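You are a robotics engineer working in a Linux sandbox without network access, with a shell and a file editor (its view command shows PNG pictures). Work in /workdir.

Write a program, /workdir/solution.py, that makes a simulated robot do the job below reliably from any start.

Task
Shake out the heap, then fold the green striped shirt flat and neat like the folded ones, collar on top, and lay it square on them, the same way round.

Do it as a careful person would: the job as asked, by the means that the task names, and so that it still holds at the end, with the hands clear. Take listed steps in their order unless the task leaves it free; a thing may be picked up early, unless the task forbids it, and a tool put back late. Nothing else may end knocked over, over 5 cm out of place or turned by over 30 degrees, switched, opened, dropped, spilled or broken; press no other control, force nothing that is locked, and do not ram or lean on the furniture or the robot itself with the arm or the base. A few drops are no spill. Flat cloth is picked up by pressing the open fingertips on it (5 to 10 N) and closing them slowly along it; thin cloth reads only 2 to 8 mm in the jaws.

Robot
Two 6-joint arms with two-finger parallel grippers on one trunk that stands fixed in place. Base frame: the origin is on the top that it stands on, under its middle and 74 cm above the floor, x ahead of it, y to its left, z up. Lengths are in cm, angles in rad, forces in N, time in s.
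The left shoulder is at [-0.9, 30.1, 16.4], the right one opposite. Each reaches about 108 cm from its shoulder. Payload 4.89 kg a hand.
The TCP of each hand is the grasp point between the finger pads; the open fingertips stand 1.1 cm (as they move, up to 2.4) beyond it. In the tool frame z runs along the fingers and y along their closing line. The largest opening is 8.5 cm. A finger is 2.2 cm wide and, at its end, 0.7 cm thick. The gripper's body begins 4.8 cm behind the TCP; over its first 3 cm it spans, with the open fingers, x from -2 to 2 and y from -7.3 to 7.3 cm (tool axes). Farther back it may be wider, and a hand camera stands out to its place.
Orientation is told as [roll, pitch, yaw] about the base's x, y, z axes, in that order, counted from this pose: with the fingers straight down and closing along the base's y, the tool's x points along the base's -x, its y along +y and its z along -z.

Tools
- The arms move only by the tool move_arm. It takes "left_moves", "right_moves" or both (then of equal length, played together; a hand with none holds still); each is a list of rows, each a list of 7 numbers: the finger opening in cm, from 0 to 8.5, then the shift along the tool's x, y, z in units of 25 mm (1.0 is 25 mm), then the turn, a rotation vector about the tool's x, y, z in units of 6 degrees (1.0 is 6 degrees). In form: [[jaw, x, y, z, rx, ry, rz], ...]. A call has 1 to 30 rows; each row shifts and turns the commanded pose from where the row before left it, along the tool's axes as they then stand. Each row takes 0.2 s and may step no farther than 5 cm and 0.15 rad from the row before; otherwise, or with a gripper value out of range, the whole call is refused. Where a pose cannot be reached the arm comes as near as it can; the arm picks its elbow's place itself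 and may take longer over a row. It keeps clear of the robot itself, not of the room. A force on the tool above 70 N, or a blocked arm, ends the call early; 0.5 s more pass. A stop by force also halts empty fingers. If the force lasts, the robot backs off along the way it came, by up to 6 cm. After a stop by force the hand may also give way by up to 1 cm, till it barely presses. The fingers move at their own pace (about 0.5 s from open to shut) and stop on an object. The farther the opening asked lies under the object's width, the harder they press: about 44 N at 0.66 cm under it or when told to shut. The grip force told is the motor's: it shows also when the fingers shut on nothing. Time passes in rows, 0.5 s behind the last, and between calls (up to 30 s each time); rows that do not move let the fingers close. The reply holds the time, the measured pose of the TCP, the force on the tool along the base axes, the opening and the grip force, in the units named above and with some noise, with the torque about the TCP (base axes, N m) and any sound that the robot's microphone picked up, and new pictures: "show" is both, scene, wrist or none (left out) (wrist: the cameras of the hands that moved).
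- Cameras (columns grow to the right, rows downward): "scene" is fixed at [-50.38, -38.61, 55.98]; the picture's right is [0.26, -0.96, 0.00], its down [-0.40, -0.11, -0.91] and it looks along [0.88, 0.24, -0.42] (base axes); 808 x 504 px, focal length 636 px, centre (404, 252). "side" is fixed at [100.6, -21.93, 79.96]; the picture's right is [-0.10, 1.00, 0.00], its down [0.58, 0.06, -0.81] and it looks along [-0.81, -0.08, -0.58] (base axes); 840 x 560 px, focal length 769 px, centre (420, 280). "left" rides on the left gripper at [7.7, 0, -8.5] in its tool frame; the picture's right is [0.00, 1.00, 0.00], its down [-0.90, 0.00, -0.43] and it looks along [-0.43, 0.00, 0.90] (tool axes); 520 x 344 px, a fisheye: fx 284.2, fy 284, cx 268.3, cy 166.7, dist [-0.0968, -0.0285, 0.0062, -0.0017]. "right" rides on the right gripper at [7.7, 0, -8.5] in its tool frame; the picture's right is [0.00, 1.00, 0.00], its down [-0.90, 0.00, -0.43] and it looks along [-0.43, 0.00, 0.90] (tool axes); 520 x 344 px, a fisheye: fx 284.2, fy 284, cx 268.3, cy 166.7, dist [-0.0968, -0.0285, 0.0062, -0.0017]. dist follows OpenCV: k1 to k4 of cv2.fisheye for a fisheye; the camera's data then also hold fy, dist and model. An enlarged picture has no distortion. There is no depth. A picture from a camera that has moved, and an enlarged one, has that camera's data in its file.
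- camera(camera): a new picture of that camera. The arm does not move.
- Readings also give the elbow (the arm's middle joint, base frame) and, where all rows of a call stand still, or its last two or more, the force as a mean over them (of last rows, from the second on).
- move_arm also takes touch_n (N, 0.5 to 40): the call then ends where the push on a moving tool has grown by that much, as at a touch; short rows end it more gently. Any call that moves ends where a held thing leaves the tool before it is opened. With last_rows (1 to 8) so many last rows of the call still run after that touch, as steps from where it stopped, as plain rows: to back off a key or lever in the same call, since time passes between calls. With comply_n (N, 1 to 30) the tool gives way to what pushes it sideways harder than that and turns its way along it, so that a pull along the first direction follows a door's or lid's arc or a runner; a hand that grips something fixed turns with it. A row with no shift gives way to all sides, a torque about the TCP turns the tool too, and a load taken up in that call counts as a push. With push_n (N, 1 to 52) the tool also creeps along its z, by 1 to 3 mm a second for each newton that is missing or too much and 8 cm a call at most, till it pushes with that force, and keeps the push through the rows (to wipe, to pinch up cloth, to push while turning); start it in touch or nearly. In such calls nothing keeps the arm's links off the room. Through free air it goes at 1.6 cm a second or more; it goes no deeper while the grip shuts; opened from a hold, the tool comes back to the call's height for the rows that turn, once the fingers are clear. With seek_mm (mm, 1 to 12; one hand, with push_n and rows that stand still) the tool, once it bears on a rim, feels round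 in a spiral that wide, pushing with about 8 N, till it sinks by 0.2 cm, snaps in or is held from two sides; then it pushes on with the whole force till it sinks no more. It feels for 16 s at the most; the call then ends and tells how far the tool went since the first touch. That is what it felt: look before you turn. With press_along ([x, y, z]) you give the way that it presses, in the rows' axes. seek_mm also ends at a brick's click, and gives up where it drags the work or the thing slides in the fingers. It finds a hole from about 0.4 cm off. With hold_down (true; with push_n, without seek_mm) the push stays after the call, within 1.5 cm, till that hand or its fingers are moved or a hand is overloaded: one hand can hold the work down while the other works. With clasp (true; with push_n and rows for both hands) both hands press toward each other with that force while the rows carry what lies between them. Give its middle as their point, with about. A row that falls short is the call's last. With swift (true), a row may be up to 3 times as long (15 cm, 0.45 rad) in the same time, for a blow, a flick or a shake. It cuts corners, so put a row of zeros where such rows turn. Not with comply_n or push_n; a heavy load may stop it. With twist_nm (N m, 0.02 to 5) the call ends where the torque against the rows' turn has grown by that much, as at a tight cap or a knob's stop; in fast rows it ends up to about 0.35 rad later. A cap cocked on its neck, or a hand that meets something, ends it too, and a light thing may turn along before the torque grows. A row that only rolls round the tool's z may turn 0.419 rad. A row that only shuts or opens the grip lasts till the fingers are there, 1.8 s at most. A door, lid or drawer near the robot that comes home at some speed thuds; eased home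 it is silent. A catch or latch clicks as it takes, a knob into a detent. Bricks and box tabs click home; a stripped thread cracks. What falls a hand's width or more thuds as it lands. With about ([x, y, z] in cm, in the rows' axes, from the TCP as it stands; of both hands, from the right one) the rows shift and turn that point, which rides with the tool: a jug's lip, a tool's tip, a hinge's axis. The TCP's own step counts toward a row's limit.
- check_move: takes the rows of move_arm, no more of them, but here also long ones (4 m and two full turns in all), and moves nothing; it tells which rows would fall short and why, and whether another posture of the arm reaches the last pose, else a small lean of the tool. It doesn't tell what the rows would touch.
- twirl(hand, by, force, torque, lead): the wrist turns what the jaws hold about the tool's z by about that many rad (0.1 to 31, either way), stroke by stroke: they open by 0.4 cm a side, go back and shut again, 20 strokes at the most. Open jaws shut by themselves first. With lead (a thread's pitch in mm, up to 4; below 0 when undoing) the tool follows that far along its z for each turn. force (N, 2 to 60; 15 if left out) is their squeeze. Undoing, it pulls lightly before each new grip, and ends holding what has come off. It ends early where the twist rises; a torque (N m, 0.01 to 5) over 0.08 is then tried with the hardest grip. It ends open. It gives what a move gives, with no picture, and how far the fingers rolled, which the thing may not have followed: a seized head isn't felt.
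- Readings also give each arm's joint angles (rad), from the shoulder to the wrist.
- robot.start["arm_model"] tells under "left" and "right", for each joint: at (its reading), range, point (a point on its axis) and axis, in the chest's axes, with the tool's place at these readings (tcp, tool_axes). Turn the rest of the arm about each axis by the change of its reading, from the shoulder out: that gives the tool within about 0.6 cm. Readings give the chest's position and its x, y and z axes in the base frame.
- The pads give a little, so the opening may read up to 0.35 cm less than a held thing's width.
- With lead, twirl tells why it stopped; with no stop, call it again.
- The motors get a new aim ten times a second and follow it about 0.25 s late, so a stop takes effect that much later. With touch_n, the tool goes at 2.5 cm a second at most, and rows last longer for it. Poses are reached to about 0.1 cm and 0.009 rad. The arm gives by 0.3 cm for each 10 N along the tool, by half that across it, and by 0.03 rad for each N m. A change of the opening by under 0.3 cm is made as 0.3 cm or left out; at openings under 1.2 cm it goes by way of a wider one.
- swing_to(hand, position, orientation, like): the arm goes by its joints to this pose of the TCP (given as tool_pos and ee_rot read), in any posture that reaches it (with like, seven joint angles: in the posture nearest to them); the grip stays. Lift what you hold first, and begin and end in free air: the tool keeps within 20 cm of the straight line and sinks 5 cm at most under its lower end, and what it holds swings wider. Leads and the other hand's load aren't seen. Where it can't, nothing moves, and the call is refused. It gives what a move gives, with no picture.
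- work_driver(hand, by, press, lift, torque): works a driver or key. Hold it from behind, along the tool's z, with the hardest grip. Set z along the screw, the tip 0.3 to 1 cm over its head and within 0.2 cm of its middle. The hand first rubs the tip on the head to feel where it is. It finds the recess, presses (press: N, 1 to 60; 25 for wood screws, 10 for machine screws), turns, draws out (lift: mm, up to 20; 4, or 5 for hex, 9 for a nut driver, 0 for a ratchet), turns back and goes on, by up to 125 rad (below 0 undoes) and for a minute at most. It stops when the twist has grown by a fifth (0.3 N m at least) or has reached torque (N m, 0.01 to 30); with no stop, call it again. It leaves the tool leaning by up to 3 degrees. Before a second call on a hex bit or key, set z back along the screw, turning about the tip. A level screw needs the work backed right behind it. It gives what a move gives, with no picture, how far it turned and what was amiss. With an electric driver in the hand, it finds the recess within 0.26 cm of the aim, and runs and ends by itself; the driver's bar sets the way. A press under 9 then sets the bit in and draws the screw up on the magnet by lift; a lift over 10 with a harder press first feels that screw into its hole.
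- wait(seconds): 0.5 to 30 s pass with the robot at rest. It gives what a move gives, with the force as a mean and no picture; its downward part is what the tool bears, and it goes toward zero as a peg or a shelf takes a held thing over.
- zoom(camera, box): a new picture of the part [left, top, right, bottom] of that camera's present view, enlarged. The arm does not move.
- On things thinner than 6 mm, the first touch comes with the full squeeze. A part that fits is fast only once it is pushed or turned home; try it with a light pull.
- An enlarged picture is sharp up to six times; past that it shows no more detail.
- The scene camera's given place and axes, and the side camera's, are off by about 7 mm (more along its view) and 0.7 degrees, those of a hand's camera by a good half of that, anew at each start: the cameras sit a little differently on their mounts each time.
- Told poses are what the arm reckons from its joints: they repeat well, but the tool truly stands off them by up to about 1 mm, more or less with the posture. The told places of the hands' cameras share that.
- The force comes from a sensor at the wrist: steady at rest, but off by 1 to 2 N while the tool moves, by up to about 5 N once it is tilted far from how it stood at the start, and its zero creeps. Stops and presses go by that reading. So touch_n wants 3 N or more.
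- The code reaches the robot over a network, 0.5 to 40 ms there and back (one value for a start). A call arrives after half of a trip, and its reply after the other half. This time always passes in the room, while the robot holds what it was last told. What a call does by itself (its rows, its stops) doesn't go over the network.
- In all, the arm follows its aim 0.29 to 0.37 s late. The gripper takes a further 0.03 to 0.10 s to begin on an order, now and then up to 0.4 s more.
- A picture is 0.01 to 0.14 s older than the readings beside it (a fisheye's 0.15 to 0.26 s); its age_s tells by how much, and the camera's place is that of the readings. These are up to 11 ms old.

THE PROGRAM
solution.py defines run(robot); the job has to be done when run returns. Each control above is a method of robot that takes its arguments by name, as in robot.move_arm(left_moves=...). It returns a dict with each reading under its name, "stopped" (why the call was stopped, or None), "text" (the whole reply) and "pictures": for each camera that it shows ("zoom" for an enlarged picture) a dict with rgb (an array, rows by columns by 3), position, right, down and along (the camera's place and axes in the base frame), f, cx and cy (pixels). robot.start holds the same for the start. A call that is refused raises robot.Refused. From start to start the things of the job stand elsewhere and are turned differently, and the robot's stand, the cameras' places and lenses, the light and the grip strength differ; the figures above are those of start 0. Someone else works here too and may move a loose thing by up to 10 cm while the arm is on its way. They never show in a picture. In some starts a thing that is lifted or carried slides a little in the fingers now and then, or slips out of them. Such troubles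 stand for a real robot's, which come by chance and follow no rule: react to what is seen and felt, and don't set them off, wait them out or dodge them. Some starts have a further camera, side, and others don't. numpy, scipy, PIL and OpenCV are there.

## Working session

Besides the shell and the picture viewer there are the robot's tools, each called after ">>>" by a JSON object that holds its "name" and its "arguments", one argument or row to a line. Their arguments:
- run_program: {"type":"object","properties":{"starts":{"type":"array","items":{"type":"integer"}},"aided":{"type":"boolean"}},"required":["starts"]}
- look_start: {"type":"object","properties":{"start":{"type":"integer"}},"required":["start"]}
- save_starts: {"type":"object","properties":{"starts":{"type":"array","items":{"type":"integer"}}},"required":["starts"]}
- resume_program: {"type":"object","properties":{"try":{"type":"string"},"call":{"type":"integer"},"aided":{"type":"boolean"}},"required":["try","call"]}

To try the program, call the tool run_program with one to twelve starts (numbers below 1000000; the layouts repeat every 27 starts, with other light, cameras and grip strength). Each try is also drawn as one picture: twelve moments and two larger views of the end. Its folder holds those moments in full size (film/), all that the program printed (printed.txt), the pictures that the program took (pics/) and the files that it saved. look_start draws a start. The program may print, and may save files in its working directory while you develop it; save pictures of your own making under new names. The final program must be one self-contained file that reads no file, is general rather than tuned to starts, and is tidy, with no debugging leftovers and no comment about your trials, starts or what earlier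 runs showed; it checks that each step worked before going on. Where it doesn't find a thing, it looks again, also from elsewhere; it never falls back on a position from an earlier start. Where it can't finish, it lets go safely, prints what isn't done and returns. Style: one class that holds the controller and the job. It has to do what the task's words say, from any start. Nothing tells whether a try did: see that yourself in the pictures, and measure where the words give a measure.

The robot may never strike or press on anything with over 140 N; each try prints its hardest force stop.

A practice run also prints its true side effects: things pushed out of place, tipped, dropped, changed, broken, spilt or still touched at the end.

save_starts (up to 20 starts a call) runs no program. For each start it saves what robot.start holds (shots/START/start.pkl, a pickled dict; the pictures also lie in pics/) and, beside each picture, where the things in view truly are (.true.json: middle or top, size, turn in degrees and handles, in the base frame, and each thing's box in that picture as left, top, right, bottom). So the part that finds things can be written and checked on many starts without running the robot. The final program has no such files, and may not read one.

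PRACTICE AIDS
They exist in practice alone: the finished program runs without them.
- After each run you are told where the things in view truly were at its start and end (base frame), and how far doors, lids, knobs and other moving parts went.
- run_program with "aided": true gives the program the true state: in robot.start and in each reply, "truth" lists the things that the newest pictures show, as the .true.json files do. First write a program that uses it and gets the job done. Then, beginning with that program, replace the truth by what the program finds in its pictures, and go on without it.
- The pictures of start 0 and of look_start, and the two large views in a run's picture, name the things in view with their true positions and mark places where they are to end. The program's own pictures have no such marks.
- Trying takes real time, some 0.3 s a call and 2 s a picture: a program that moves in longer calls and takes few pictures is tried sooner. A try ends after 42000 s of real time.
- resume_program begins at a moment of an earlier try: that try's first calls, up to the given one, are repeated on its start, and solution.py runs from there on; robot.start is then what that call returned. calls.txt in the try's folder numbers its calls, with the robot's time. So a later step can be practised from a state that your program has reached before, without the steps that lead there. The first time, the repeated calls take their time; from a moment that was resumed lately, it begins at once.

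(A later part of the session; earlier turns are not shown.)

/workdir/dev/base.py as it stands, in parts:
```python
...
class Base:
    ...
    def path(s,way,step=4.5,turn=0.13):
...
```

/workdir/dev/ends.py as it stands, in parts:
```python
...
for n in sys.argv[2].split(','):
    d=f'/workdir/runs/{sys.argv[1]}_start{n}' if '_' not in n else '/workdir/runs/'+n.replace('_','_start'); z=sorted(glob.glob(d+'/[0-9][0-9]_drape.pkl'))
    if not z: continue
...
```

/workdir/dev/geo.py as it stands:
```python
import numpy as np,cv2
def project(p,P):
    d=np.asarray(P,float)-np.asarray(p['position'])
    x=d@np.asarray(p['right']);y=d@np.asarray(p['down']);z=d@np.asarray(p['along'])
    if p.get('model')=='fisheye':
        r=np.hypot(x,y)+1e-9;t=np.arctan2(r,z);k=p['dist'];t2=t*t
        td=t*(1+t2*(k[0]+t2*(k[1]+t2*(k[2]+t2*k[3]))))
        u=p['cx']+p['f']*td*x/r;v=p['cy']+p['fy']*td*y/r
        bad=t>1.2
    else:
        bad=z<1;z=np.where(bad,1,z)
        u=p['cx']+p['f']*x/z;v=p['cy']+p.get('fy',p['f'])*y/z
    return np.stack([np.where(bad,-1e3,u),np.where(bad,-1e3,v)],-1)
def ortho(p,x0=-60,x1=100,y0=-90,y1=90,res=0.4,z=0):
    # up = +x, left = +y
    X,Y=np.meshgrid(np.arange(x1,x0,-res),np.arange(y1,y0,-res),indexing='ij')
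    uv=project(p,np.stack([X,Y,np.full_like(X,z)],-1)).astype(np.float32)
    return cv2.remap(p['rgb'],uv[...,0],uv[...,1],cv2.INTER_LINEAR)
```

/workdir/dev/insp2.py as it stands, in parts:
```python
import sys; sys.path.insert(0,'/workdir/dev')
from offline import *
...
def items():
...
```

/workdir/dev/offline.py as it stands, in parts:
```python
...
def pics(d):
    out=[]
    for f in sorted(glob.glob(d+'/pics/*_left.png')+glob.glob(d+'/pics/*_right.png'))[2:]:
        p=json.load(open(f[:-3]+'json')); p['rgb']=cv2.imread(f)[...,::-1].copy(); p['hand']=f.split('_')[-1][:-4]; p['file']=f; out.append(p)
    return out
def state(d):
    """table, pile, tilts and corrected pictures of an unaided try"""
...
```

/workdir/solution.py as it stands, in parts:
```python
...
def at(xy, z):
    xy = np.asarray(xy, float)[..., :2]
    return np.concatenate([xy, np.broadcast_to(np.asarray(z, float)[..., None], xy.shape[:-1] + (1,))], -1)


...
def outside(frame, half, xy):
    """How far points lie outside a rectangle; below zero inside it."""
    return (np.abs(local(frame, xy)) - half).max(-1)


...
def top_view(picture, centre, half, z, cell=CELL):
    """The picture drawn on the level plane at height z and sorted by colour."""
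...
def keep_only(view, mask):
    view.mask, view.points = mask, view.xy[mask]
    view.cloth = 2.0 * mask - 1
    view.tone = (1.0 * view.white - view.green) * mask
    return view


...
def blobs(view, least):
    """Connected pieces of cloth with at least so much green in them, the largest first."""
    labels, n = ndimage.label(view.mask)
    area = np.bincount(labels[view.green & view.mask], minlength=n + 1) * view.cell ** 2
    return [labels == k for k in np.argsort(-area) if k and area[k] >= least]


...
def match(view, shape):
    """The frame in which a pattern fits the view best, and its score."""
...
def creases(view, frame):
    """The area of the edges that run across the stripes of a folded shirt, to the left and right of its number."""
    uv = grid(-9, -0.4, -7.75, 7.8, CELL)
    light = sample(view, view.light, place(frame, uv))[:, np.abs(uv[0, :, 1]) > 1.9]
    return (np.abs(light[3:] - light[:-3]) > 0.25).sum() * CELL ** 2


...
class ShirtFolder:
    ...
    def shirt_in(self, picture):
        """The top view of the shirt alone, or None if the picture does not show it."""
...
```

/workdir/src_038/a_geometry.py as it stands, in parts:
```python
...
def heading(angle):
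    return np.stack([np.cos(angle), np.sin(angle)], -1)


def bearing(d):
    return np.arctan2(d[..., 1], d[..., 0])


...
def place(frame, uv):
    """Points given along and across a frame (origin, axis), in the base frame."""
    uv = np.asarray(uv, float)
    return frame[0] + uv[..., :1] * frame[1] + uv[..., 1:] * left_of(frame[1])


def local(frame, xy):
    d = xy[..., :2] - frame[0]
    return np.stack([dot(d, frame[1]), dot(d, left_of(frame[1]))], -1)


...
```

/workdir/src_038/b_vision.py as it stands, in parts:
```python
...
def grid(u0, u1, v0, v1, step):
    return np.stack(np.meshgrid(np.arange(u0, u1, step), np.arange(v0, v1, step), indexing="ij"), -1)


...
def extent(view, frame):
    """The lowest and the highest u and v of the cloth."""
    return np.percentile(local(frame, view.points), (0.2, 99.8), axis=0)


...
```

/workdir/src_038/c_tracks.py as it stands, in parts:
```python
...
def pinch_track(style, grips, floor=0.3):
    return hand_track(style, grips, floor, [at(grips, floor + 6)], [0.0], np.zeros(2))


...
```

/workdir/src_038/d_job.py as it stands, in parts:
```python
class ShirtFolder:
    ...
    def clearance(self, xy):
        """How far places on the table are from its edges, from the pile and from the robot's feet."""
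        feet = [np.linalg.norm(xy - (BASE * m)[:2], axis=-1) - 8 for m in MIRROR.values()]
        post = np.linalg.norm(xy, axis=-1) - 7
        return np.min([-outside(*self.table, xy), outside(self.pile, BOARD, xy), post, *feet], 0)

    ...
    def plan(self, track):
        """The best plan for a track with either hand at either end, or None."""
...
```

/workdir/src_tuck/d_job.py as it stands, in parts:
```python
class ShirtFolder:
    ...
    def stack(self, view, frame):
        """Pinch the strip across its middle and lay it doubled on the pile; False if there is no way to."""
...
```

>>> {"name": "run_program", "arguments": {
  "starts": [206,207,208,209,210,211,212,213,214,215,216,217]
}}

```text
start 206: the program ran to its end; ended at 273 s after 90 calls; force stops 0; side effects: none; picture: runs/038_start206/film.png
truly, at the start (base frame, cm): green striped shirt middle [11.7, 16.4, 3.2], its own corners (two of the hem, then the upper outer ends) [[3.8, 14.9, 0.1], [11.0, 16.6, 0.1], [17.8, 7.1, 0.1], [5.2, 23.3, 0.1]], the middle of its top edge [20.3, 15.2, 0.5], 20% lying open; folded striped shirt middle [24.2, -19.7, 3.9], turned -111.0 degrees; folded striped shirt middle [23.5, -20.1, 1.8], turned -114.0 degrees; shirt board middle [24.2, -20.3, 2.3], turned -112.0 degrees
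truly, at the end (base frame, cm): green striped shirt middle [24.4, -19.2, 6.3], its own corners (two of the hem, then the upper outer ends) [[34.7, -19.0, 5.1], [31.2, -21.9, 6.4], [26.8, -22.0, 5.7], [24.1, -21.1, 7.1]], the middle of its top edge [35.0, -24.3, 5.4], 28% lying open; folded striped shirt middle [24.2, -19.7, 3.9], turned -111.0 degrees; folded striped shirt middle [23.5, -20.1, 1.8], turned -114.0 degrees; shirt board middle [24.2, -20.3, 2.3], turned -112.0 degrees; number magnet middle [94.9, 39.3, 34.9], turned 180.0 degrees; letter magnet middle [96.0, 39.3, 44.4], turned 180.0 degrees
The shirt lies folded on the pile.

start 207: the program ran to its end; ended at 209 s after 73 calls; force stops 0; side effects: none; picture: runs/038_start207/film.png
truly, at the start (base frame, cm): green striped shirt middle [20.8, -1.2, 3.2], its own corners (two of the hem, then the upper outer ends) [[27.6, 3.0, 0.1], [21.6, -1.2, 0.1], [11.7, 5.1, 0.1], [29.4, -5.3, 0.1]], the middle of its top edge [12.4, -3.3, 0.5], 21% lying open
truly, at the end (base frame, cm): green striped shirt middle [-9.9, 25.8, 6.3], its own corners (two of the hem, then the upper outer ends) [[-10.7, 14.6, 5.1], [-12.4, 18.6, 5.1], [-11.5, 26.8, 5.1], [-13.1, 22.9, 7.0]], the middle of its top edge [-15.2, 15.6, 5.8], 28% lying open; folded striped shirt middle [-10.4, 24.0, 3.9], turned 155.0 degrees; folded striped shirt middle [-10.7, 24.7, 1.8], turned 153.0 degrees; shirt board middle [-11.0, 24.0, 2.3], turned 154.0 degrees
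The shirt lies folded on the pile.

start 208: the program ran to its end; ended at 226 s after 72 calls; force stops 0; side effects: none; picture: runs/038_start208/film.png
truly, at the start (base frame, cm): green striped shirt middle [16.8, -23.9, 3.2], its own corners (two of the hem, then the upper outer ends) [[24.7, -24.4, 0.1], [17.4, -24.3, 0.1], [13.1, -13.4, 0.1], [21.3, -32.2, 0.1]], the middle of its top edge [8.7, -20.6, 0.5], 21% lying open
truly, at the end (base frame, cm): green striped shirt middle [22.3, 17.3, 6.3], its own corners (two of the hem, then the upper outer ends) [[12.9, 19.7, 5.1], [14.4, 21.7, 5.1], [19.9, 20.7, 5.5], [23.2, 20.1, 6.7]], the middle of its top edge [11.7, 22.1, 6.1], 27% lying open; folded striped shirt middle [22.4, 17.8, 3.9], turned 66.0 degrees
The shirt lies folded on the pile.

start 209: the program ran to its end; ended at 296 s after 98 calls; force stops 0; side effects: none; picture: runs/038_start209/film.png
truly, at the start (base frame, cm): green striped shirt middle [26.6, -2.2, 3.2], its own corners (two of the hem, then the upper outer ends) [[31.2, 4.3, 0.1], [27.2, -1.9, 0.1], [15.7, 0.1, 0.1], [36.0, -2.7, 0.1]], the middle of its top edge [19.6, -7.4, 0.5], 21% lying open
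truly, at the end (base frame, cm): green striped shirt middle [-9.2, 24.3, 6.2], its own corners (two of the hem, then the upper outer ends) [[-10.0, 13.0, 5.1], [-11.7, 17.3, 5.1], [-8.0, 24.3, 6.0], [-10.4, 24.3, 6.4]], the middle of its top edge [-13.9, 13.7, 5.1], 30% lying open; folded striped shirt middle [-9.3, 23.5, 3.9], turned 157.0 degrees; folded striped shirt middle [-9.7, 24.2, 1.8], turned 154.0 degrees; shirt board middle [-9.9, 23.5, 2.3], turned 156.0 degrees
The shirt lies folded on the pile.

start 210: the program ran to its end; ended at 195 s after 63 calls; force stops 0; side effects: none; picture: runs/038_start210/film.png
truly, at the start (base frame, cm): green striped shirt middle [28.1, -24.4, 3.2], its own corners (two of the hem, then the upper outer ends) [[36.0, -23.3, 0.1], [28.8, -24.7, 0.1], [22.3, -15.0, 0.1], [34.3, -31.6, 0.1]], the middle of its top edge [19.5, -23.0, 0.5], 20% lying open
truly, at the end (base frame, cm): green striped shirt middle [22.3, 16.8, 6.4], its own corners (two of the hem, then the upper outer ends) [[13.5, 18.7, 5.1], [13.8, 20.6, 5.1], [19.7, 18.6, 5.6], [22.3, 18.1, 7.6]], the middle of its top edge [12.0, 22.1, 6.1], 27% lying open; folded striped shirt middle [22.2, 17.6, 3.9], turned 66.0 degrees; folded striped shirt middle [23.0, 18.0, 1.8], turned 64.0 degrees; shirt board middle [22.3, 18.2, 2.3], turned 65.0 degrees
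The shirt lies folded on the pile.

start 211: the program ran to its end; ended at 190 s after 64 calls; force stops 0; side effects: none; picture: runs/038_start211/film.png
truly, at the start (base frame, cm): green striped shirt middle [50.3, -15.9, 3.2], its own corners (two of the hem, then the upper outer ends) [[54.8, -9.3, 0.1], [50.9, -15.5, 0.1], [39.4, -13.7, 0.1], [59.7, -16.2, 0.1]], the middle of its top edge [43.3, -21.1, 0.5], 21% lying open
truly, at the end (base frame, cm): green striped shirt middle [19.0, 17.1, 6.3], its own corners (two of the hem, then the upper outer ends) [[14.7, 7.6, 5.1], [15.5, 9.9, 5.1], [16.2, 16.1, 5.7], [15.3, 17.8, 7.2]], the middle of its top edge [11.8, 8.5, 5.5], 25% lying open; folded striped shirt middle [18.0, 16.9, 3.9], turned 142.0 degrees; folded striped shirt middle [17.8, 17.7, 1.8], turned 139.0 degrees; shirt board middle [17.4, 17.0, 2.3], turned 140.0 degrees
The shirt lies folded on the pile.

start 212: the program ran to its end; ended at 203 s after 65 calls; force stops 0; side effects: none; picture: runs/038_start212/film.png
truly, at the start (base frame, cm): green striped shirt middle [30.7, -12.3, 3.2], its own corners (two of the hem, then the upper outer ends) [[38.4, -10.2, 0.1], [31.4, -12.5, 0.1], [23.9, -3.5, 0.1], [37.6, -18.7, 0.1]], the middle of its top edge [22.0, -11.7, 0.5], 21% lying open; folded striped shirt middle [29.5, 23.5, 3.9], turned 93.0 degrees; folded striped shirt middle [30.0, 24.2, 1.8], turned 90.0 degrees; shirt board middle [29.3, 24.0, 2.3], turned 92.0 degrees
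truly, at the end (base frame, cm): green striped shirt middle [29.4, 23.5, 6.3], its own corners (two of the hem, then the upper outer ends) [[20.2, 20.8, 5.1], [20.7, 23.7, 5.2], [27.0, 24.0, 5.5], [27.7, 27.3, 6.6]], the middle of its top edge [18.4, 22.5, 5.1], 28% lying open; folded striped shirt middle [29.5, 23.5, 3.9], turned 93.0 degrees; folded striped shirt middle [30.0, 24.1, 1.8], turned 90.0 degrees; shirt board middle [29.3, 24.0, 2.3], turned 92.0 degrees
The shirt lies folded on the pile.

start 213: the program ran to its end; ended at 206 s after 65 calls; force stops 0; side effects: none; picture: runs/038_start213/film.png
truly, at the start (base frame, cm): green striped shirt middle [24.9, -23.6, 3.2], its own corners (two of the hem, then the upper outer ends) [[32.8, -24.5, 0.1], [25.4, -24.0, 0.1], [21.8, -12.9, 0.1], [28.9, -32.1, 0.1]], the middle of its top edge [17.0, -19.8, 0.5], 21% lying open
truly, at the end (base frame, cm): green striped shirt middle [22.5, 21.8, 6.2], its own corners (two of the hem, then the upper outer ends) [[14.7, 17.2, 5.5], [11.7, 22.6, 5.2], [20.9, 19.3, 6.0], [22.5, 23.0, 5.6]], the middle of its top edge [12.0, 17.3, 5.1], 28% lying open; folded striped shirt middle [22.4, 20.6, 3.9], turned 108.0 degrees; folded striped shirt middle [22.7, 21.3, 1.8], turned 106.0 degrees; shirt board middle [22.0, 21.0, 2.3], turned 107.0 degrees
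The shirt lies folded on the pile.

start 214: the program ran to its end; ended at 208 s after 67 calls; force stops 0; side effects: none; picture: runs/038_start214/film.png
truly, at the start (base frame, cm): green striped shirt middle [50.8, -14.7, 3.2], its own corners (two of the hem, then the upper outer ends) [[56.3, -9.1, 0.1], [51.5, -14.5, 0.1], [40.4, -10.7, 0.1], [60.0, -16.8, 0.1]], the middle of its top edge [43.0, -18.7, 0.5], 21% lying open
truly, at the end (base frame, cm): green striped shirt middle [17.1, 13.3, 6.4], its own corners (two of the hem, then the upper outer ends) [[12.0, 4.2, 5.1], [11.3, 5.9, 5.1], [15.2, 13.8, 5.7], [13.3, 13.1, 6.5]], the middle of its top edge [8.8, 5.8, 6.0], 26% lying open; folded striped shirt middle [16.6, 13.6, 3.9], turned 139.0 degrees; folded striped shirt middle [16.5, 14.4, 1.8], turned 137.0 degrees; shirt board middle [16.1, 13.8, 2.3], turned 138.0 degrees
The shirt lies folded on the pile.

start 215: the program ran to its end; ended at 602 s after 186 calls; force stops 0; side effects: none; picture: runs/038_start215/film.png
truly, at the start (base frame, cm): green striped shirt middle [27.4, -11.1, 3.2], its own corners (two of the hem, then the upper outer ends) [[34.9, -13.7, 0.1], [27.9, -11.7, 0.1], [26.5, -0.1, 0.1], [29.6, -20.4, 0.1]], the middle of its top edge [20.5, -5.9, 0.5], 21% lying open
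truly, at the end (base frame, cm): green striped shirt middle [30.9, 25.3, 6.2], its own corners (two of the hem, then the upper outer ends) [[22.8, 20.3, 5.1], [22.5, 23.2, 5.1], [29.8, 24.3, 5.5], [28.7, 27.2, 6.9]], the middle of its top edge [20.2, 22.8, 5.1], 29% lying open; folded striped shirt middle [30.4, 25.3, 3.9], turned 106.0 degrees
The shirt lies folded on the pile.

start 216: the program ran to its end; ended at 538 s after 151 calls; force stops 0; side effects: none; picture: runs/038_start216/film.png
truly, at the start (base frame, cm): green striped shirt middle [12.6, -16.9, 3.2], its own corners (two of the hem, then the upper outer ends) [[19.1, -21.4, 0.1], [12.9, -17.6, 0.1], [14.7, -6.0, 0.1], [12.3, -26.4, 0.1]], the middle of its top edge [7.3, -10.0, 0.5], 20% lying open; folded striped shirt middle [40.4, 11.9, 3.9], turned 54.0 degrees; folded striped shirt middle [41.2, 12.1, 1.8], turned 51.0 degrees; shirt board middle [40.6, 12.4, 2.3], turned 53.0 degrees
truly, at the end (base frame, cm): green striped shirt middle [41.6, 11.0, 6.1], its own corners (two of the hem, then the upper outer ends) [[31.4, 13.2, 5.1], [35.8, 15.6, 5.8], [37.4, 10.9, 5.9], [42.4, 12.0, 5.9]], the middle of its top edge [32.2, 18.2, 5.0], 30% lying open; folded striped shirt middle [41.4, 11.5, 3.9], turned 54.0 degrees; folded striped shirt middle [41.9, 11.7, 1.8], turned 51.0 degrees; shirt board middle [40.8, 12.3, 2.3], turned 53.0 degrees
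The shirt lies folded on the pile.

start 217: the program ran to its end; ended at 195 s after 61 calls; force stops 0; side effects: none; picture: runs/038_start217/film.png
truly, at the start (base frame, cm): green striped shirt middle [38.2, -15.6, 3.2], its own corners (two of the hem, then the upper outer ends) [[43.4, -9.5, 0.1], [38.9, -15.3, 0.1], [27.6, -12.3, 0.1], [47.6, -16.9, 0.1]], the middle of its top edge [30.8, -20.1, 0.5], 21% lying open
truly, at the end (base frame, cm): green striped shirt middle [14.8, 19.9, 6.5], its own corners (two of the hem, then the upper outer ends) [[10.3, 10.5, 5.1], [10.1, 13.9, 5.1], [12.1, 21.7, 5.3], [13.3, 20.6, 8.0]], the middle of its top edge [5.5, 12.7, 5.4], 27% lying open; folded striped shirt middle [14.3, 20.1, 3.9], turned 131.0 degrees; folded striped shirt middle [14.3, 21.0, 1.8], turned 128.0 degrees; shirt board middle [13.9, 20.4, 2.3], turned 129.0 degrees
The shirt lies folded on the pile.
```

```bash
cd /workdir; cat > dev/final.py <<'E'
import sys,glob,json; sys.path.insert(0,'/workdir/dev')
from geo import *
# final.py RUN "n:x,y,yaw n:x,y,yaw" out: last wrist picture rectified (red: pile, blue: +2.5 cm) over a crop of the last film moment
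S=400; cols=[]
for item in sys.argv[2].split():
    n,t=item.split(':'); *c,y=map(float,t.split(','))
    d=f'/workdir/runs/{sys.argv[1]}_start{n}'; f=sorted(glob.glob(d+'/pics/*_left.png')+glob.glob(d+'/pics/*_right.png'))[-1]
    p=json.load(open(f[:-3]+'json')); p['rgb']=cv2.imread(f); c=np.array(c); y=np.radians(y+90); a=np.array([np.cos(y),np.sin(y)]); b=np.array([-a[1],a[0]])
    g=np.linspace(17,-17,S); XY=c+g[:,None,None]*a+g[None,:,None]*b
    uv=project(p,np.concatenate([XY,np.full((S,S,1),7.0)],-1)).astype(np.float32); top=cv2.remap(p['rgb'],uv[...,0],uv[...,1],cv2.INTER_CUBIC)
    for m,col in((0,(0,0,255)),(2.5,(255,0,0))): cv2.rectangle(top,(int((17-9.45-m)*S/34),int((17-11.45-m)*S/34)),(int((17+9.45+m)*S/34),int((17+11.45+m)*S/34)),col,1)
    cv2.putText(top,n,(4,16),0,.6,(0,255,255),1)
    im=cv2.imread(sorted(glob.glob(d+'/film/*.png'))[-1]); q=json.load(open(d+'/pics/000_scene.json')); P=np.r_[c,5]; u,v=project(q,P); s=im.shape[1]/808; u,v=u*s,v*s
    k=s*q['f']*19/np.linalg.norm(np.array(q['position'])-P); h=S/2
    side=cv2.warpAffine(im,np.array([[h/k,0,h-u*h/k],[0,h/k,h*.6-v*h/k]]),(S,int(S*.6)),flags=cv2.INTER_CUBIC)
    cols.append(np.vstack([top,side]))
while len(cols)%4: cols.append(0*cols[0])
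cv2.imwrite(sys.argv[3],np.vstack([np.hstack(cols[i:i+4]) for i in range(0,len(cols),4)]),[1,88])
E
python dev/final.py 038 "206:24.2,-19.7,-111 207:-10.4,24,155 208:22.4,17.8,66 209:-9.3,23.5,157 210:22.2,17.6,66 211:18,16.9,142 212:29.5,23.5,93 213:22.4,20.6,108 214:16.6,13.6,139 215:30.4,25.3,106 216:41.4,11.5,54 217:14.3,20.1,131" /tmp/f.jpg
```

```text
(no output)
```

View /tmp/f.jpg

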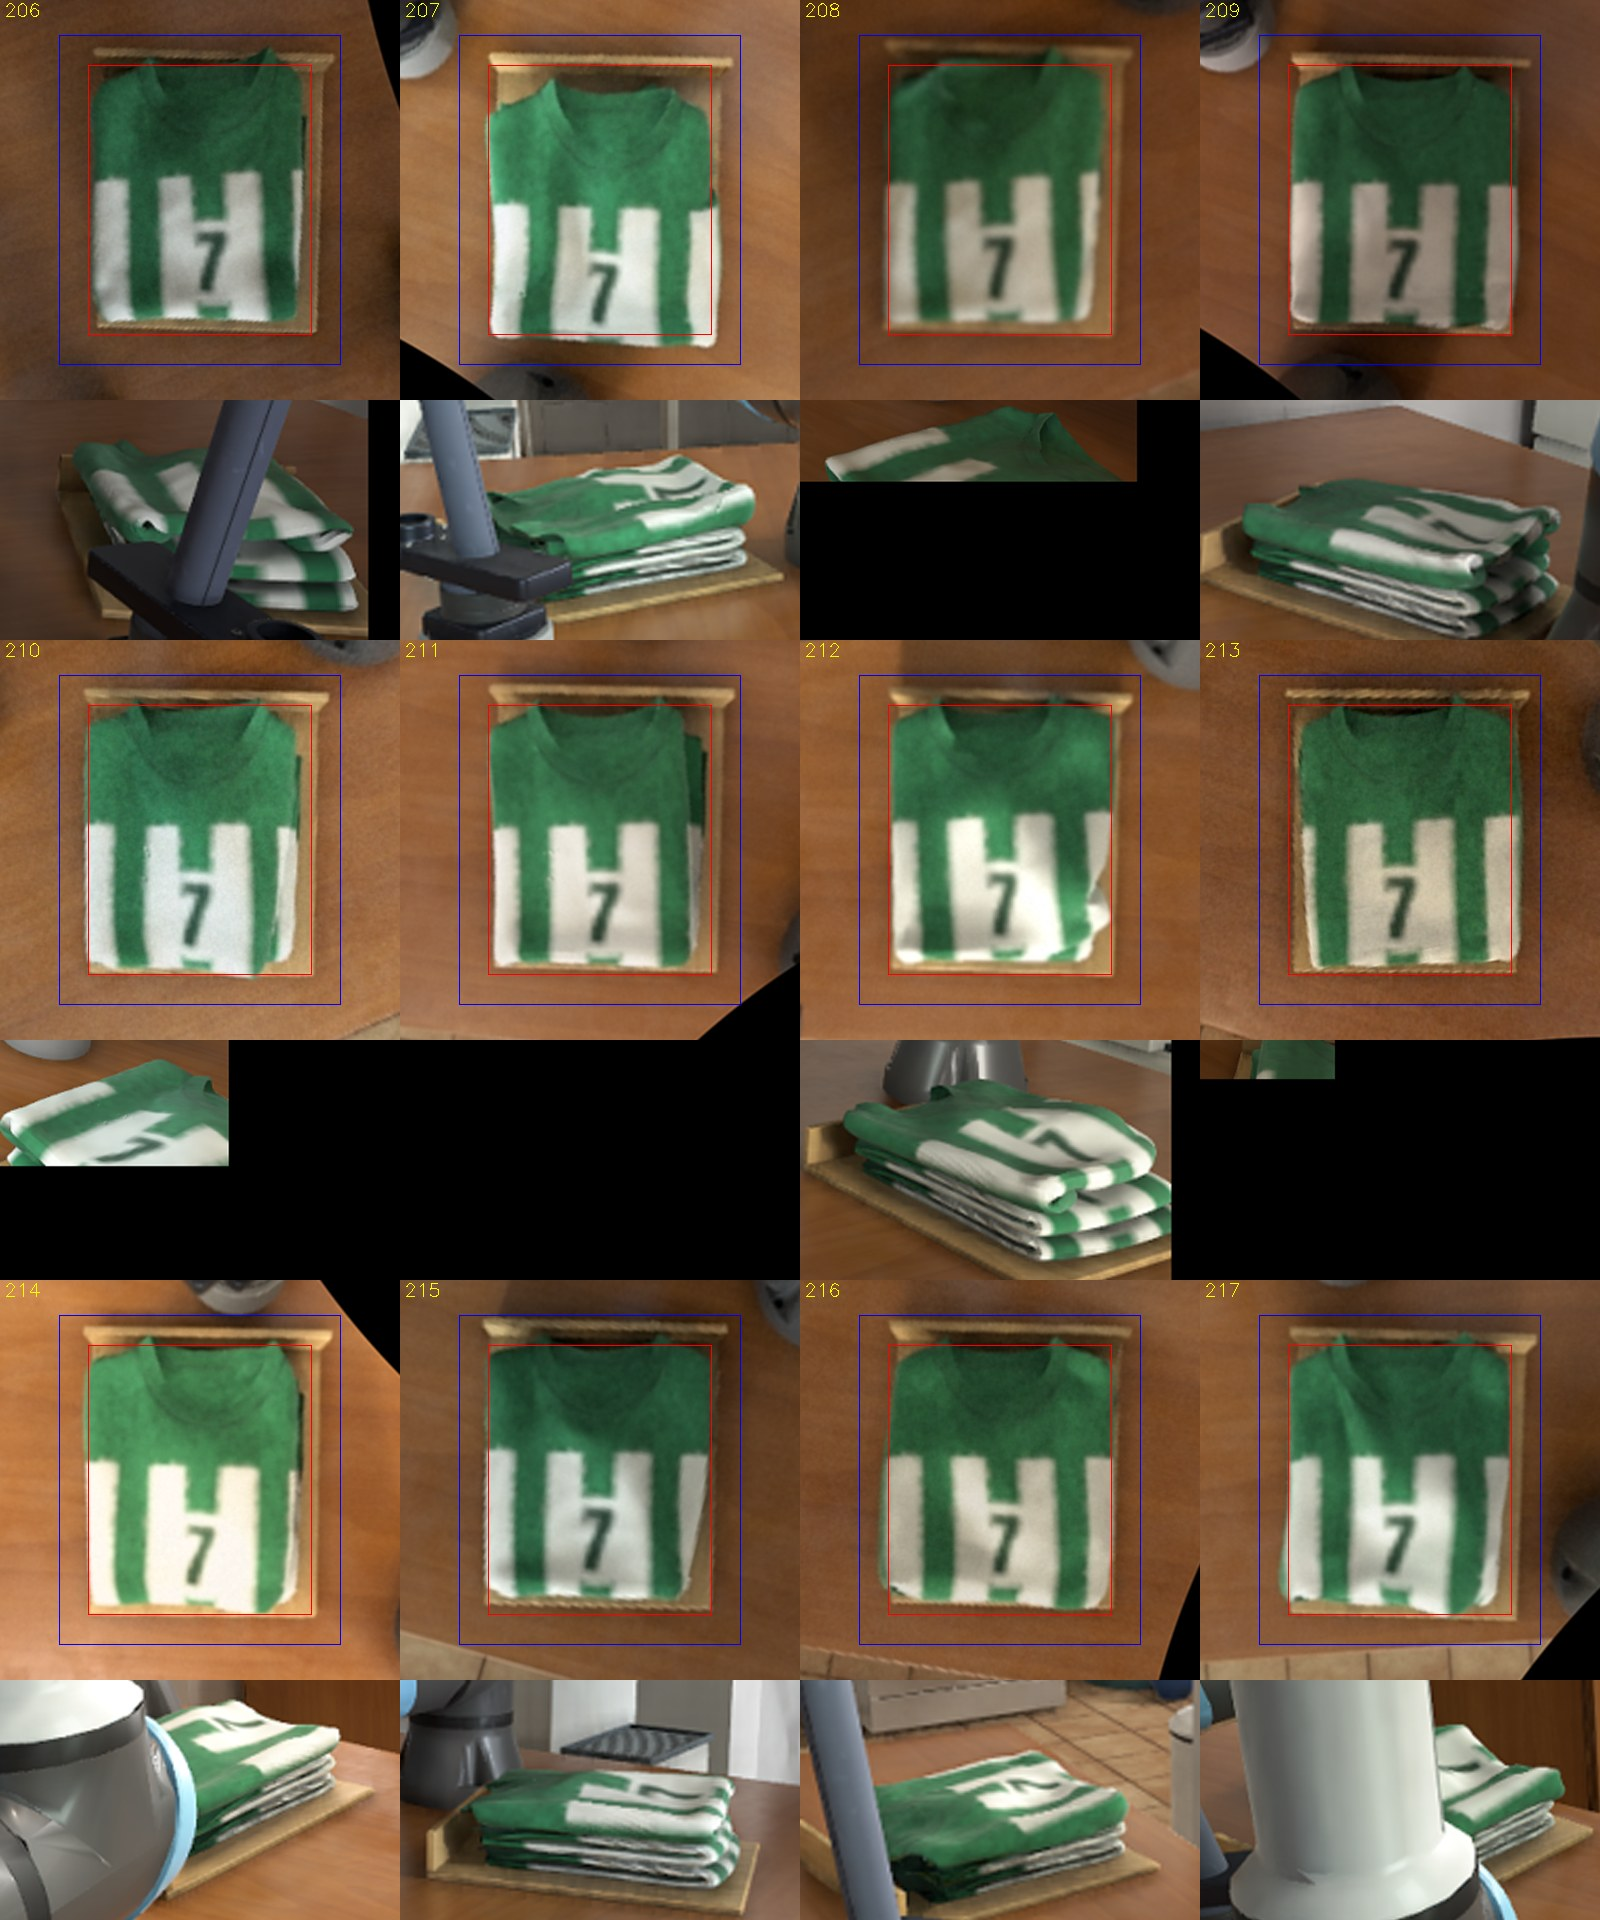

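```bash
cd /workdir; cat > dev/seq.py <<'E'
import sys; sys.path.insert(0,'/workdir/dev')
from offline import *
# seq.py out run_start ...: every look of an unaided try as a top view, with scores
rows=[]; N=7; Z=250
for r in sys.argv[2:]:
    s,P,tilt=state('/workdir/runs/'+r); ims=[]; print(r,{k:v is not None and (1000*v).round() for k,v in tilt.items()})
    for p,q in zip(P[2:],P[3:]+[None]):
        if q and q['hand']==p['hand'] and np.linalg.norm(np.subtract(q['position'],p['position']))<.5 and int(q['file'][-12:].split('_')[0][-2:])-int(p['file'][-12:].split('_')[0][-2:]) in range(6): continue
        v=s.shirt_in(p); near=np.linalg.norm(np.array(p['position'][:2])-s.pile[0])<3; txt=''
        c=s.pile[0] if near or v is None else (v.points.min(0)+v.points.max(0))/2; R=17 if near else 33
        g=np.linspace(R,-R,Z); xy=c+np.stack(np.meshgrid(g,g,indexing='ij'),-1); u,w=S.project(p,S.at(xy,6.5 if near else .5)); im=cv2.remap(p['rgb'],u.astype('f'),w.astype('f'),cv2.INTER_CUBIC)[...,::-1].copy()
        if v is not None and not near: txt='F%.2f H%.2f hem%.2f'%tuple(S.match(v,k)[1] for k in (S.FLAT,S.HALVED,S.HEM))
        if near:
            w=S.top_view(p,s.pile[0],32,7.3); S.keep_only(w,np.any(S.blobs(w,50),0)&(S.outside(s.pile,S.BOARD,w.xy)<3)); f,sc=S.match(w,S.PACKAGE); txt='P%.2f cr%.1f'%(sc,S.creases(w,f))
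        cv2.putText(im,r[-3:]+' '+p['file'].split('/')[-1][:5],(3,14),0,.45,(0,255,255),1); cv2.putText(im,txt,(3,Z-6),0,.5,(255,255,255),1); ims.append(im)
    while len(ims)%N: ims.append(0*ims[0])
    rows+=[np.hstack(ims[i:i+N]) for i in range(0,len(ims),N)]
cv2.imwrite(sys.argv[1],np.vstack(rows),[1,88])
E
cp solution.py /tmp/final.py; python dev/seq.py /tmp/f.jpg 038_start215 038_start216
```

```text
038_start215 {'left': array([-9.,  8.]), 'right': array([-9.,  0.])}
038_start216 {'left': array([-8.,  9.]), 'right': array([-5.,  4.])}
```

View /tmp/f.jpg

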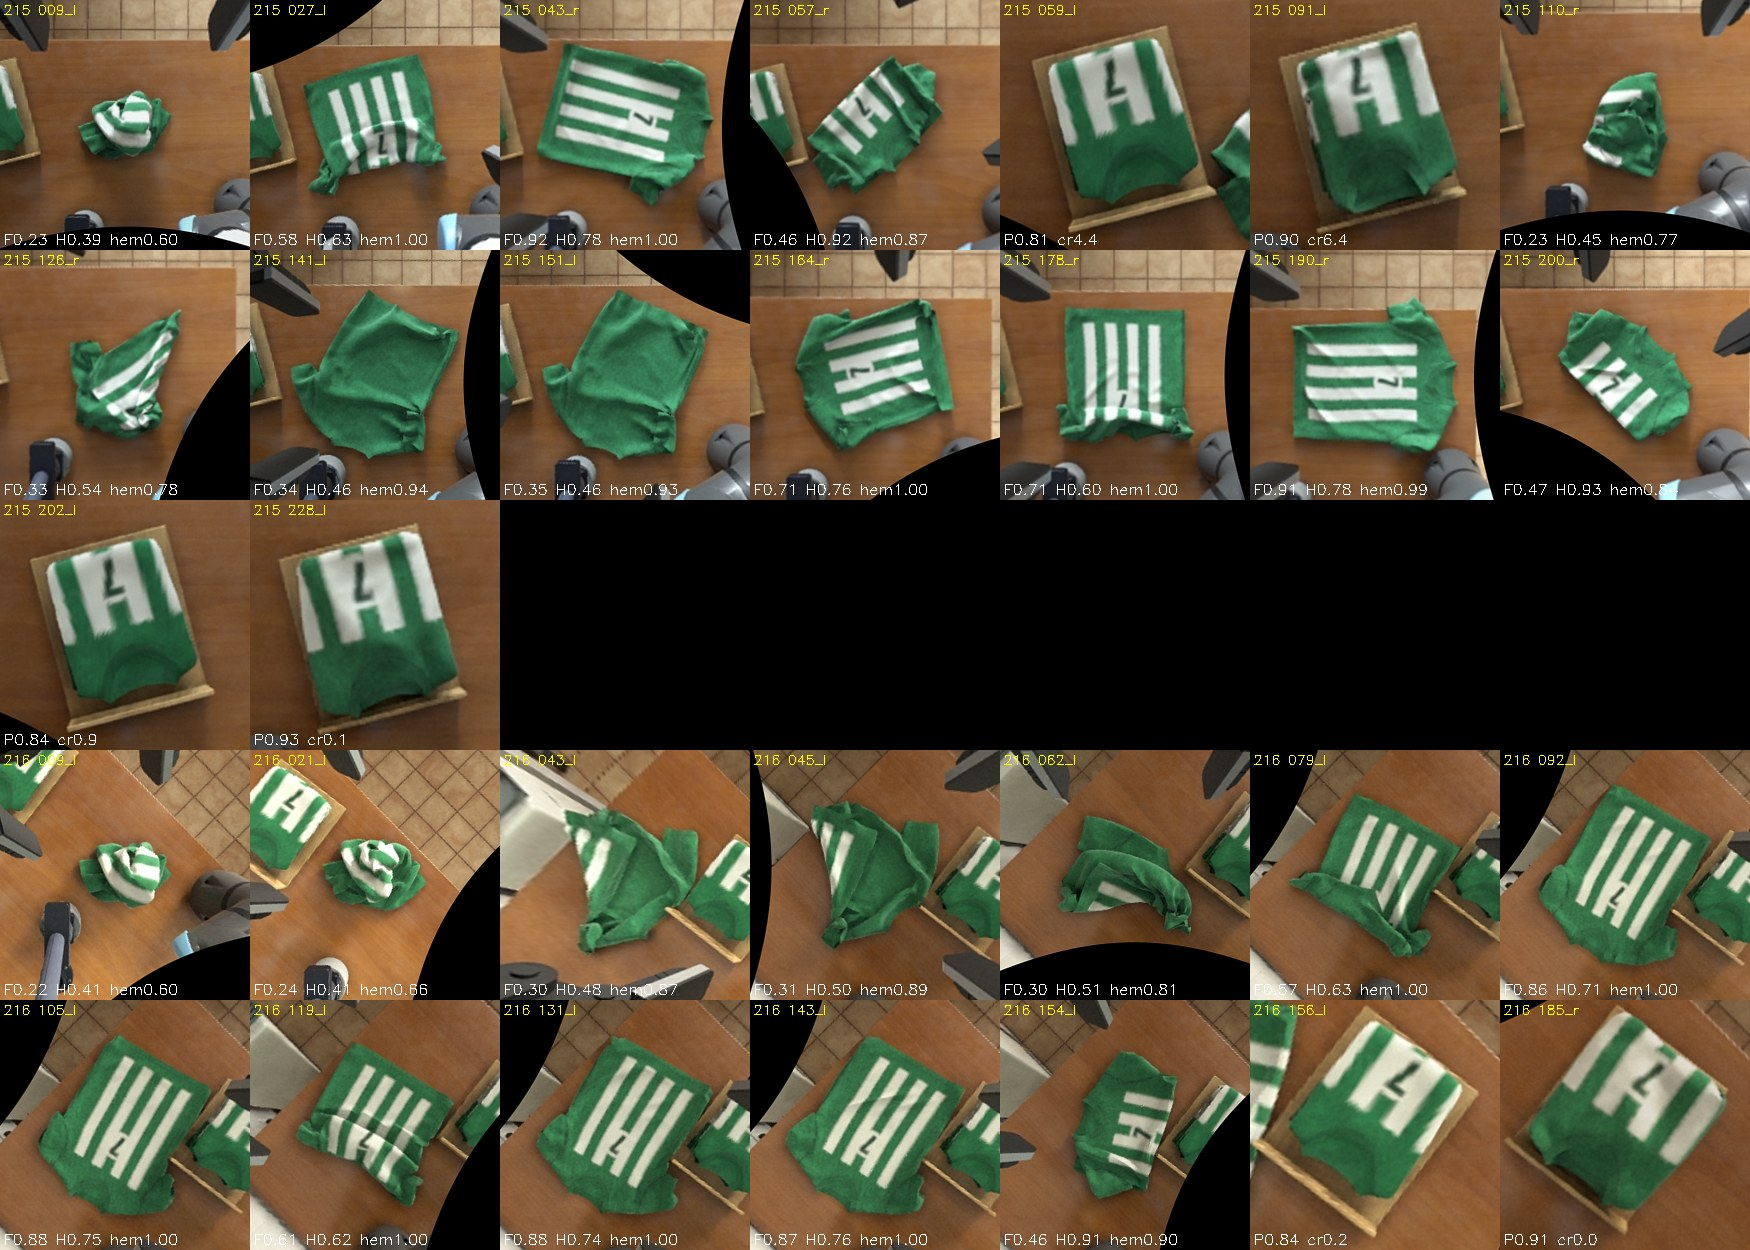

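```bash
cd /workdir; cat > /tmp/r.py <<'E'
import sys; sys.path.insert(0,'/workdir/dev')
from offline import *
s,P,tilt=state('/workdir/runs/038_start216'); print(s.table,s.pile)
s.joints=lambda h: np.array([0,0,1.35,1.35,1.57,0.])
for p in P:
    if p['file'].split('/')[-1][:3] not in ('092','105','131','143'): continue
    v=s.shirt_in(p); f,sc=S.match(v,S.FLAT); e=S.extent(v,f); g=S.place(f,[(e[1,0]/2,k*12) for k in (1,-1)]); pl=s.plan(S.pinch_track(S.HALVE,g))
    print(p['file'][-12:],round(sc,3),e.round(1).tolist(),'mid',S.place(f,(21.4,0)).round(1),np.degrees(S.bearing(f[1])).round(),'grips',g.round(1).tolist(),'board',S.outside(s.pile,S.BOARD,g).round(1),'clear',s.clearance(g).round(1),pl and pl.cost)
E
python /tmp/r.py
```

```text
((array([22.27386361, 20.15254326]), array([0.70710678, 0.70710678])), array([49. , 39.5])) (array([39.54967464, 11.55092574]), array([-0.80632417,  0.59147387]))
092_left.png 0.863 [[0.4, -18.3], [42.3, 19.7]] mid [44.1 40.5] 150.0 grips [[38.4, 29.9], [50.2, 50.8]] board [ 2.8 26.7] clear [2.8 7.6] None
105_left.png 0.885 [[0.2, -18.5], [42.1, 18.9]] mid [43.3 40.2] 151.0 grips [[37.8, 29.6], [49.5, 50.5]] board [ 2.2 26. ] clear [2.2 8.3] None
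131_left.png 0.875 [[0.5, -18.3], [42.4, 20.5]] mid [44.3 40.4] 149.0 grips [[38.3, 30.0], [50.6, 50.6]] board [ 2.8 26.7] clear [2.8 7.4] None
143_left.png 0.866 [[0.2, -18.6], [42.7, 19.9]] mid [44.7 40.8] 147.0 grips [[38.2, 30.7], [51.3, 50.9]] board [ 3.4 27.3] clear [3.4 6.8] 0.015578172068207732
```

View /workdir/runs/038_start216/film.png

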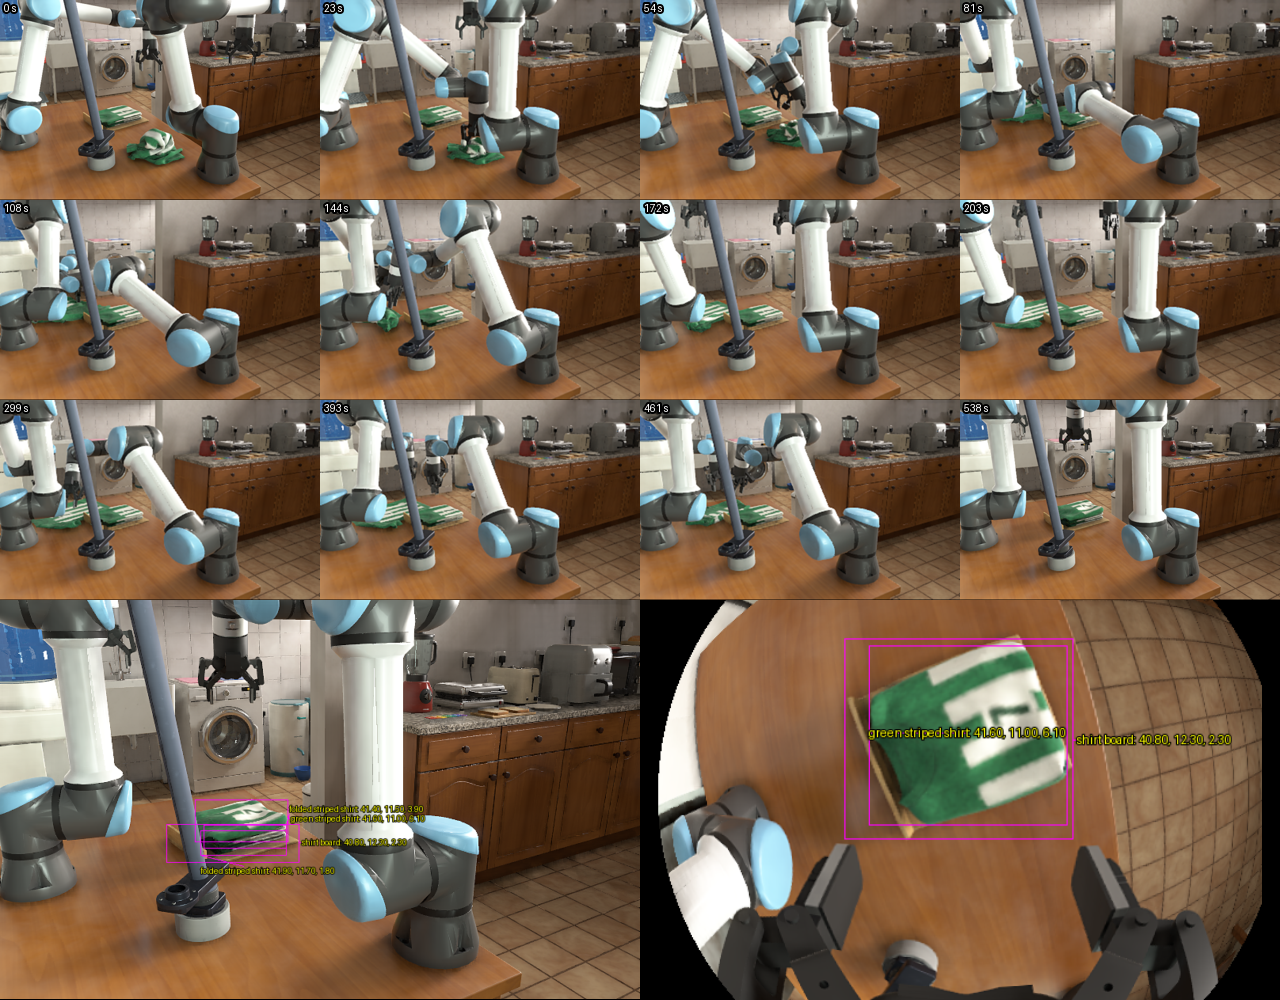

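```bash
cd /workdir; cat > /tmp/r.py <<'E'
import sys; sys.path.insert(0,'/workdir/dev')
from offline import *
s,P,tilt=state('/workdir/runs/038_start216'); true=(np.array([40.4,11.9]),S.heading(np.radians(144.))); ims=[]
for p in P:
    f,sc=S.match(S.top_view(p,s.pile[0],20,S.PILE_TOP),S.PACKAGE); print(p['file'][-13:],round(sc,2),S.local(true,f[0]).round(1))
    uv=S.grid(-17,17,-17,17,.15)[::-1,::-1]; u,w=S.project(p,S.at(S.place(true,uv),4.5)); im=cv2.remap(p['rgb'],u.astype('f'),w.astype('f'),cv2.INTER_CUBIC)[...,::-1].copy()
    cv2.rectangle(im,(50,37),(176,190),(0,0,255),1); cv2.putText(im,p['file'].split('/')[-1][:5],(3,14),0,.45,(0,255,255),1); ims.append(im)
ims=ims[3:]
while len(ims)%8: ims.append(0*ims[0])
cv2.imwrite('/tmp/f.jpg',np.vstack([np.hstack(ims[i:i+8]) for i in range(0,len(ims),8)]),[1,88])
E
python /tmp/r.py
```

```text
/002_left.png 0.93 [0.4 0.1]
003_right.png 0.92 [-0.4  0.4]
/006_left.png 0.38 [ 4.9 28.7]
/009_left.png 0.64 [0.6 0.5]
/021_left.png 0.93 [-0.1  0.4]
/043_left.png 0.82 [-1.1  0.5]
/045_left.png 0.92 [-0.5 -0.5]
/062_left.png 0.9 [-0.3 -0.7]
/079_left.png 0.76 [-0.5 -0.3]
/092_left.png 0.88 [-0.6 -0.3]
/105_left.png 0.88 [-0.6 -0.3]
/119_left.png 0.55 [ 0.4 -0.6]
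/131_left.png 0.88 [-0.6 -0.3]
/143_left.png 0.88 [-0.6 -0.3]
/154_left.png 0.54 [ 0.1 -0.6]
/156_left.png 0.92 [-0.9  0. ]
183_right.png 0.89 [-0.1 -0.3]
185_right.png 0.89 [-0.1 -0.3]
```

View /tmp/f.jpg

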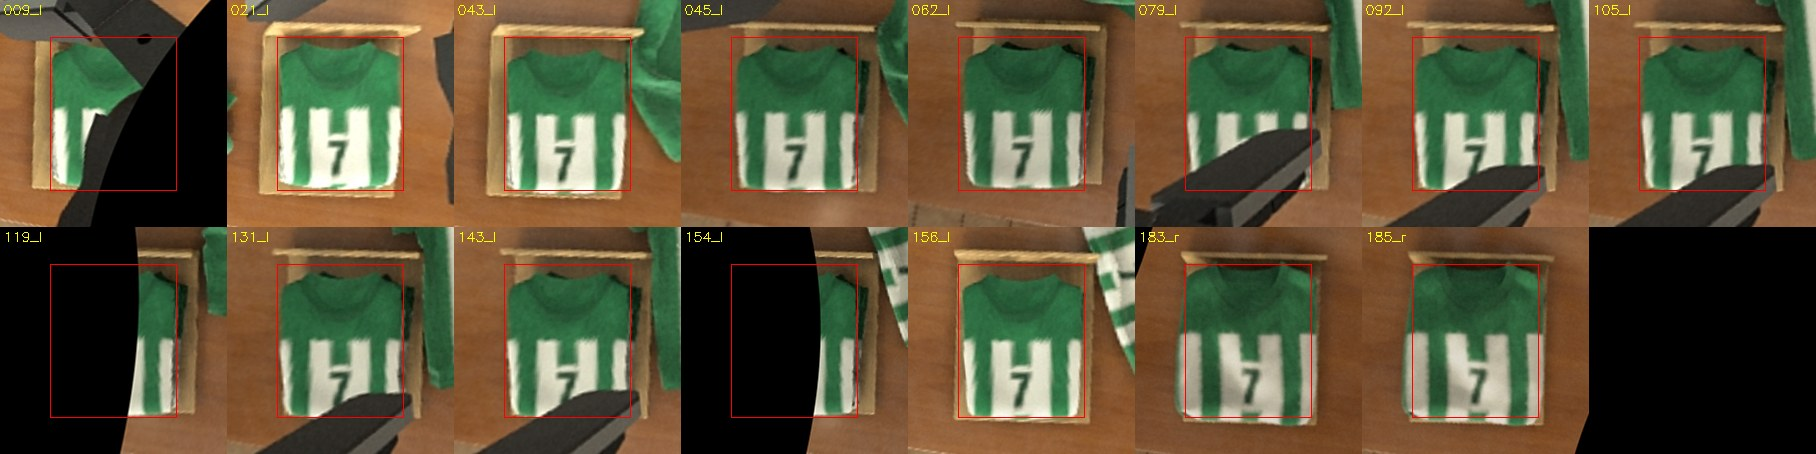

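```bash
cd /workdir; sed -n 8,36p runs/038_start216/calls.txt | tr '\n' ';'; python - <<'E'
import cv2,glob,numpy as np
fs=sorted(glob.glob('runs/038_start216/film/*.png'))
ims=[cv2.resize(cv2.imread(f)[90:350,60:460],None,fx=2,fy=2,interpolation=cv2.INTER_CUBIC) for f in fs[2:4]]
a=cv2.resize(cv2.imread('runs/038_start216/pics/021_left.png'),(800,520)); b=cv2.resize(cv2.imread('runs/038_start216/pics/045_left.png'),(800,520))
cv2.imwrite('/tmp/f.jpg',np.vstack([np.hstack(ims),np.hstack([a,b])]),[1,88])
E
```

```text
8 18.1 s move_arm;9 22.8 s move_arm;10 24.3 s move_arm;11 27.3 s move_arm;12 28.2 s move_arm;13 30.8 s move_arm;14 32.7 s move_arm;15 35.4 s move_arm;16 35.5 s camera;17 54.5 s move_arm;18 58.8 s move_arm;19 60.3 s move_arm;20 61.8 s move_arm;21 63.3 s move_arm;22 64.8 s move_arm;23 66.6 s move_arm;24 72.8 s move_arm;25 75.1 s move_arm;26 76.8 s move_arm;27 81.0 s move_arm;28 82.0 s move_arm;29 83.1 s move_arm;30 84.2 s move_arm;31 90.4 s move_arm;32 90.4 s camera;33 95.3 s move_arm;34 95.3 s camera;35 102.0 s move_arm;36 106.6 s move_arm;
```

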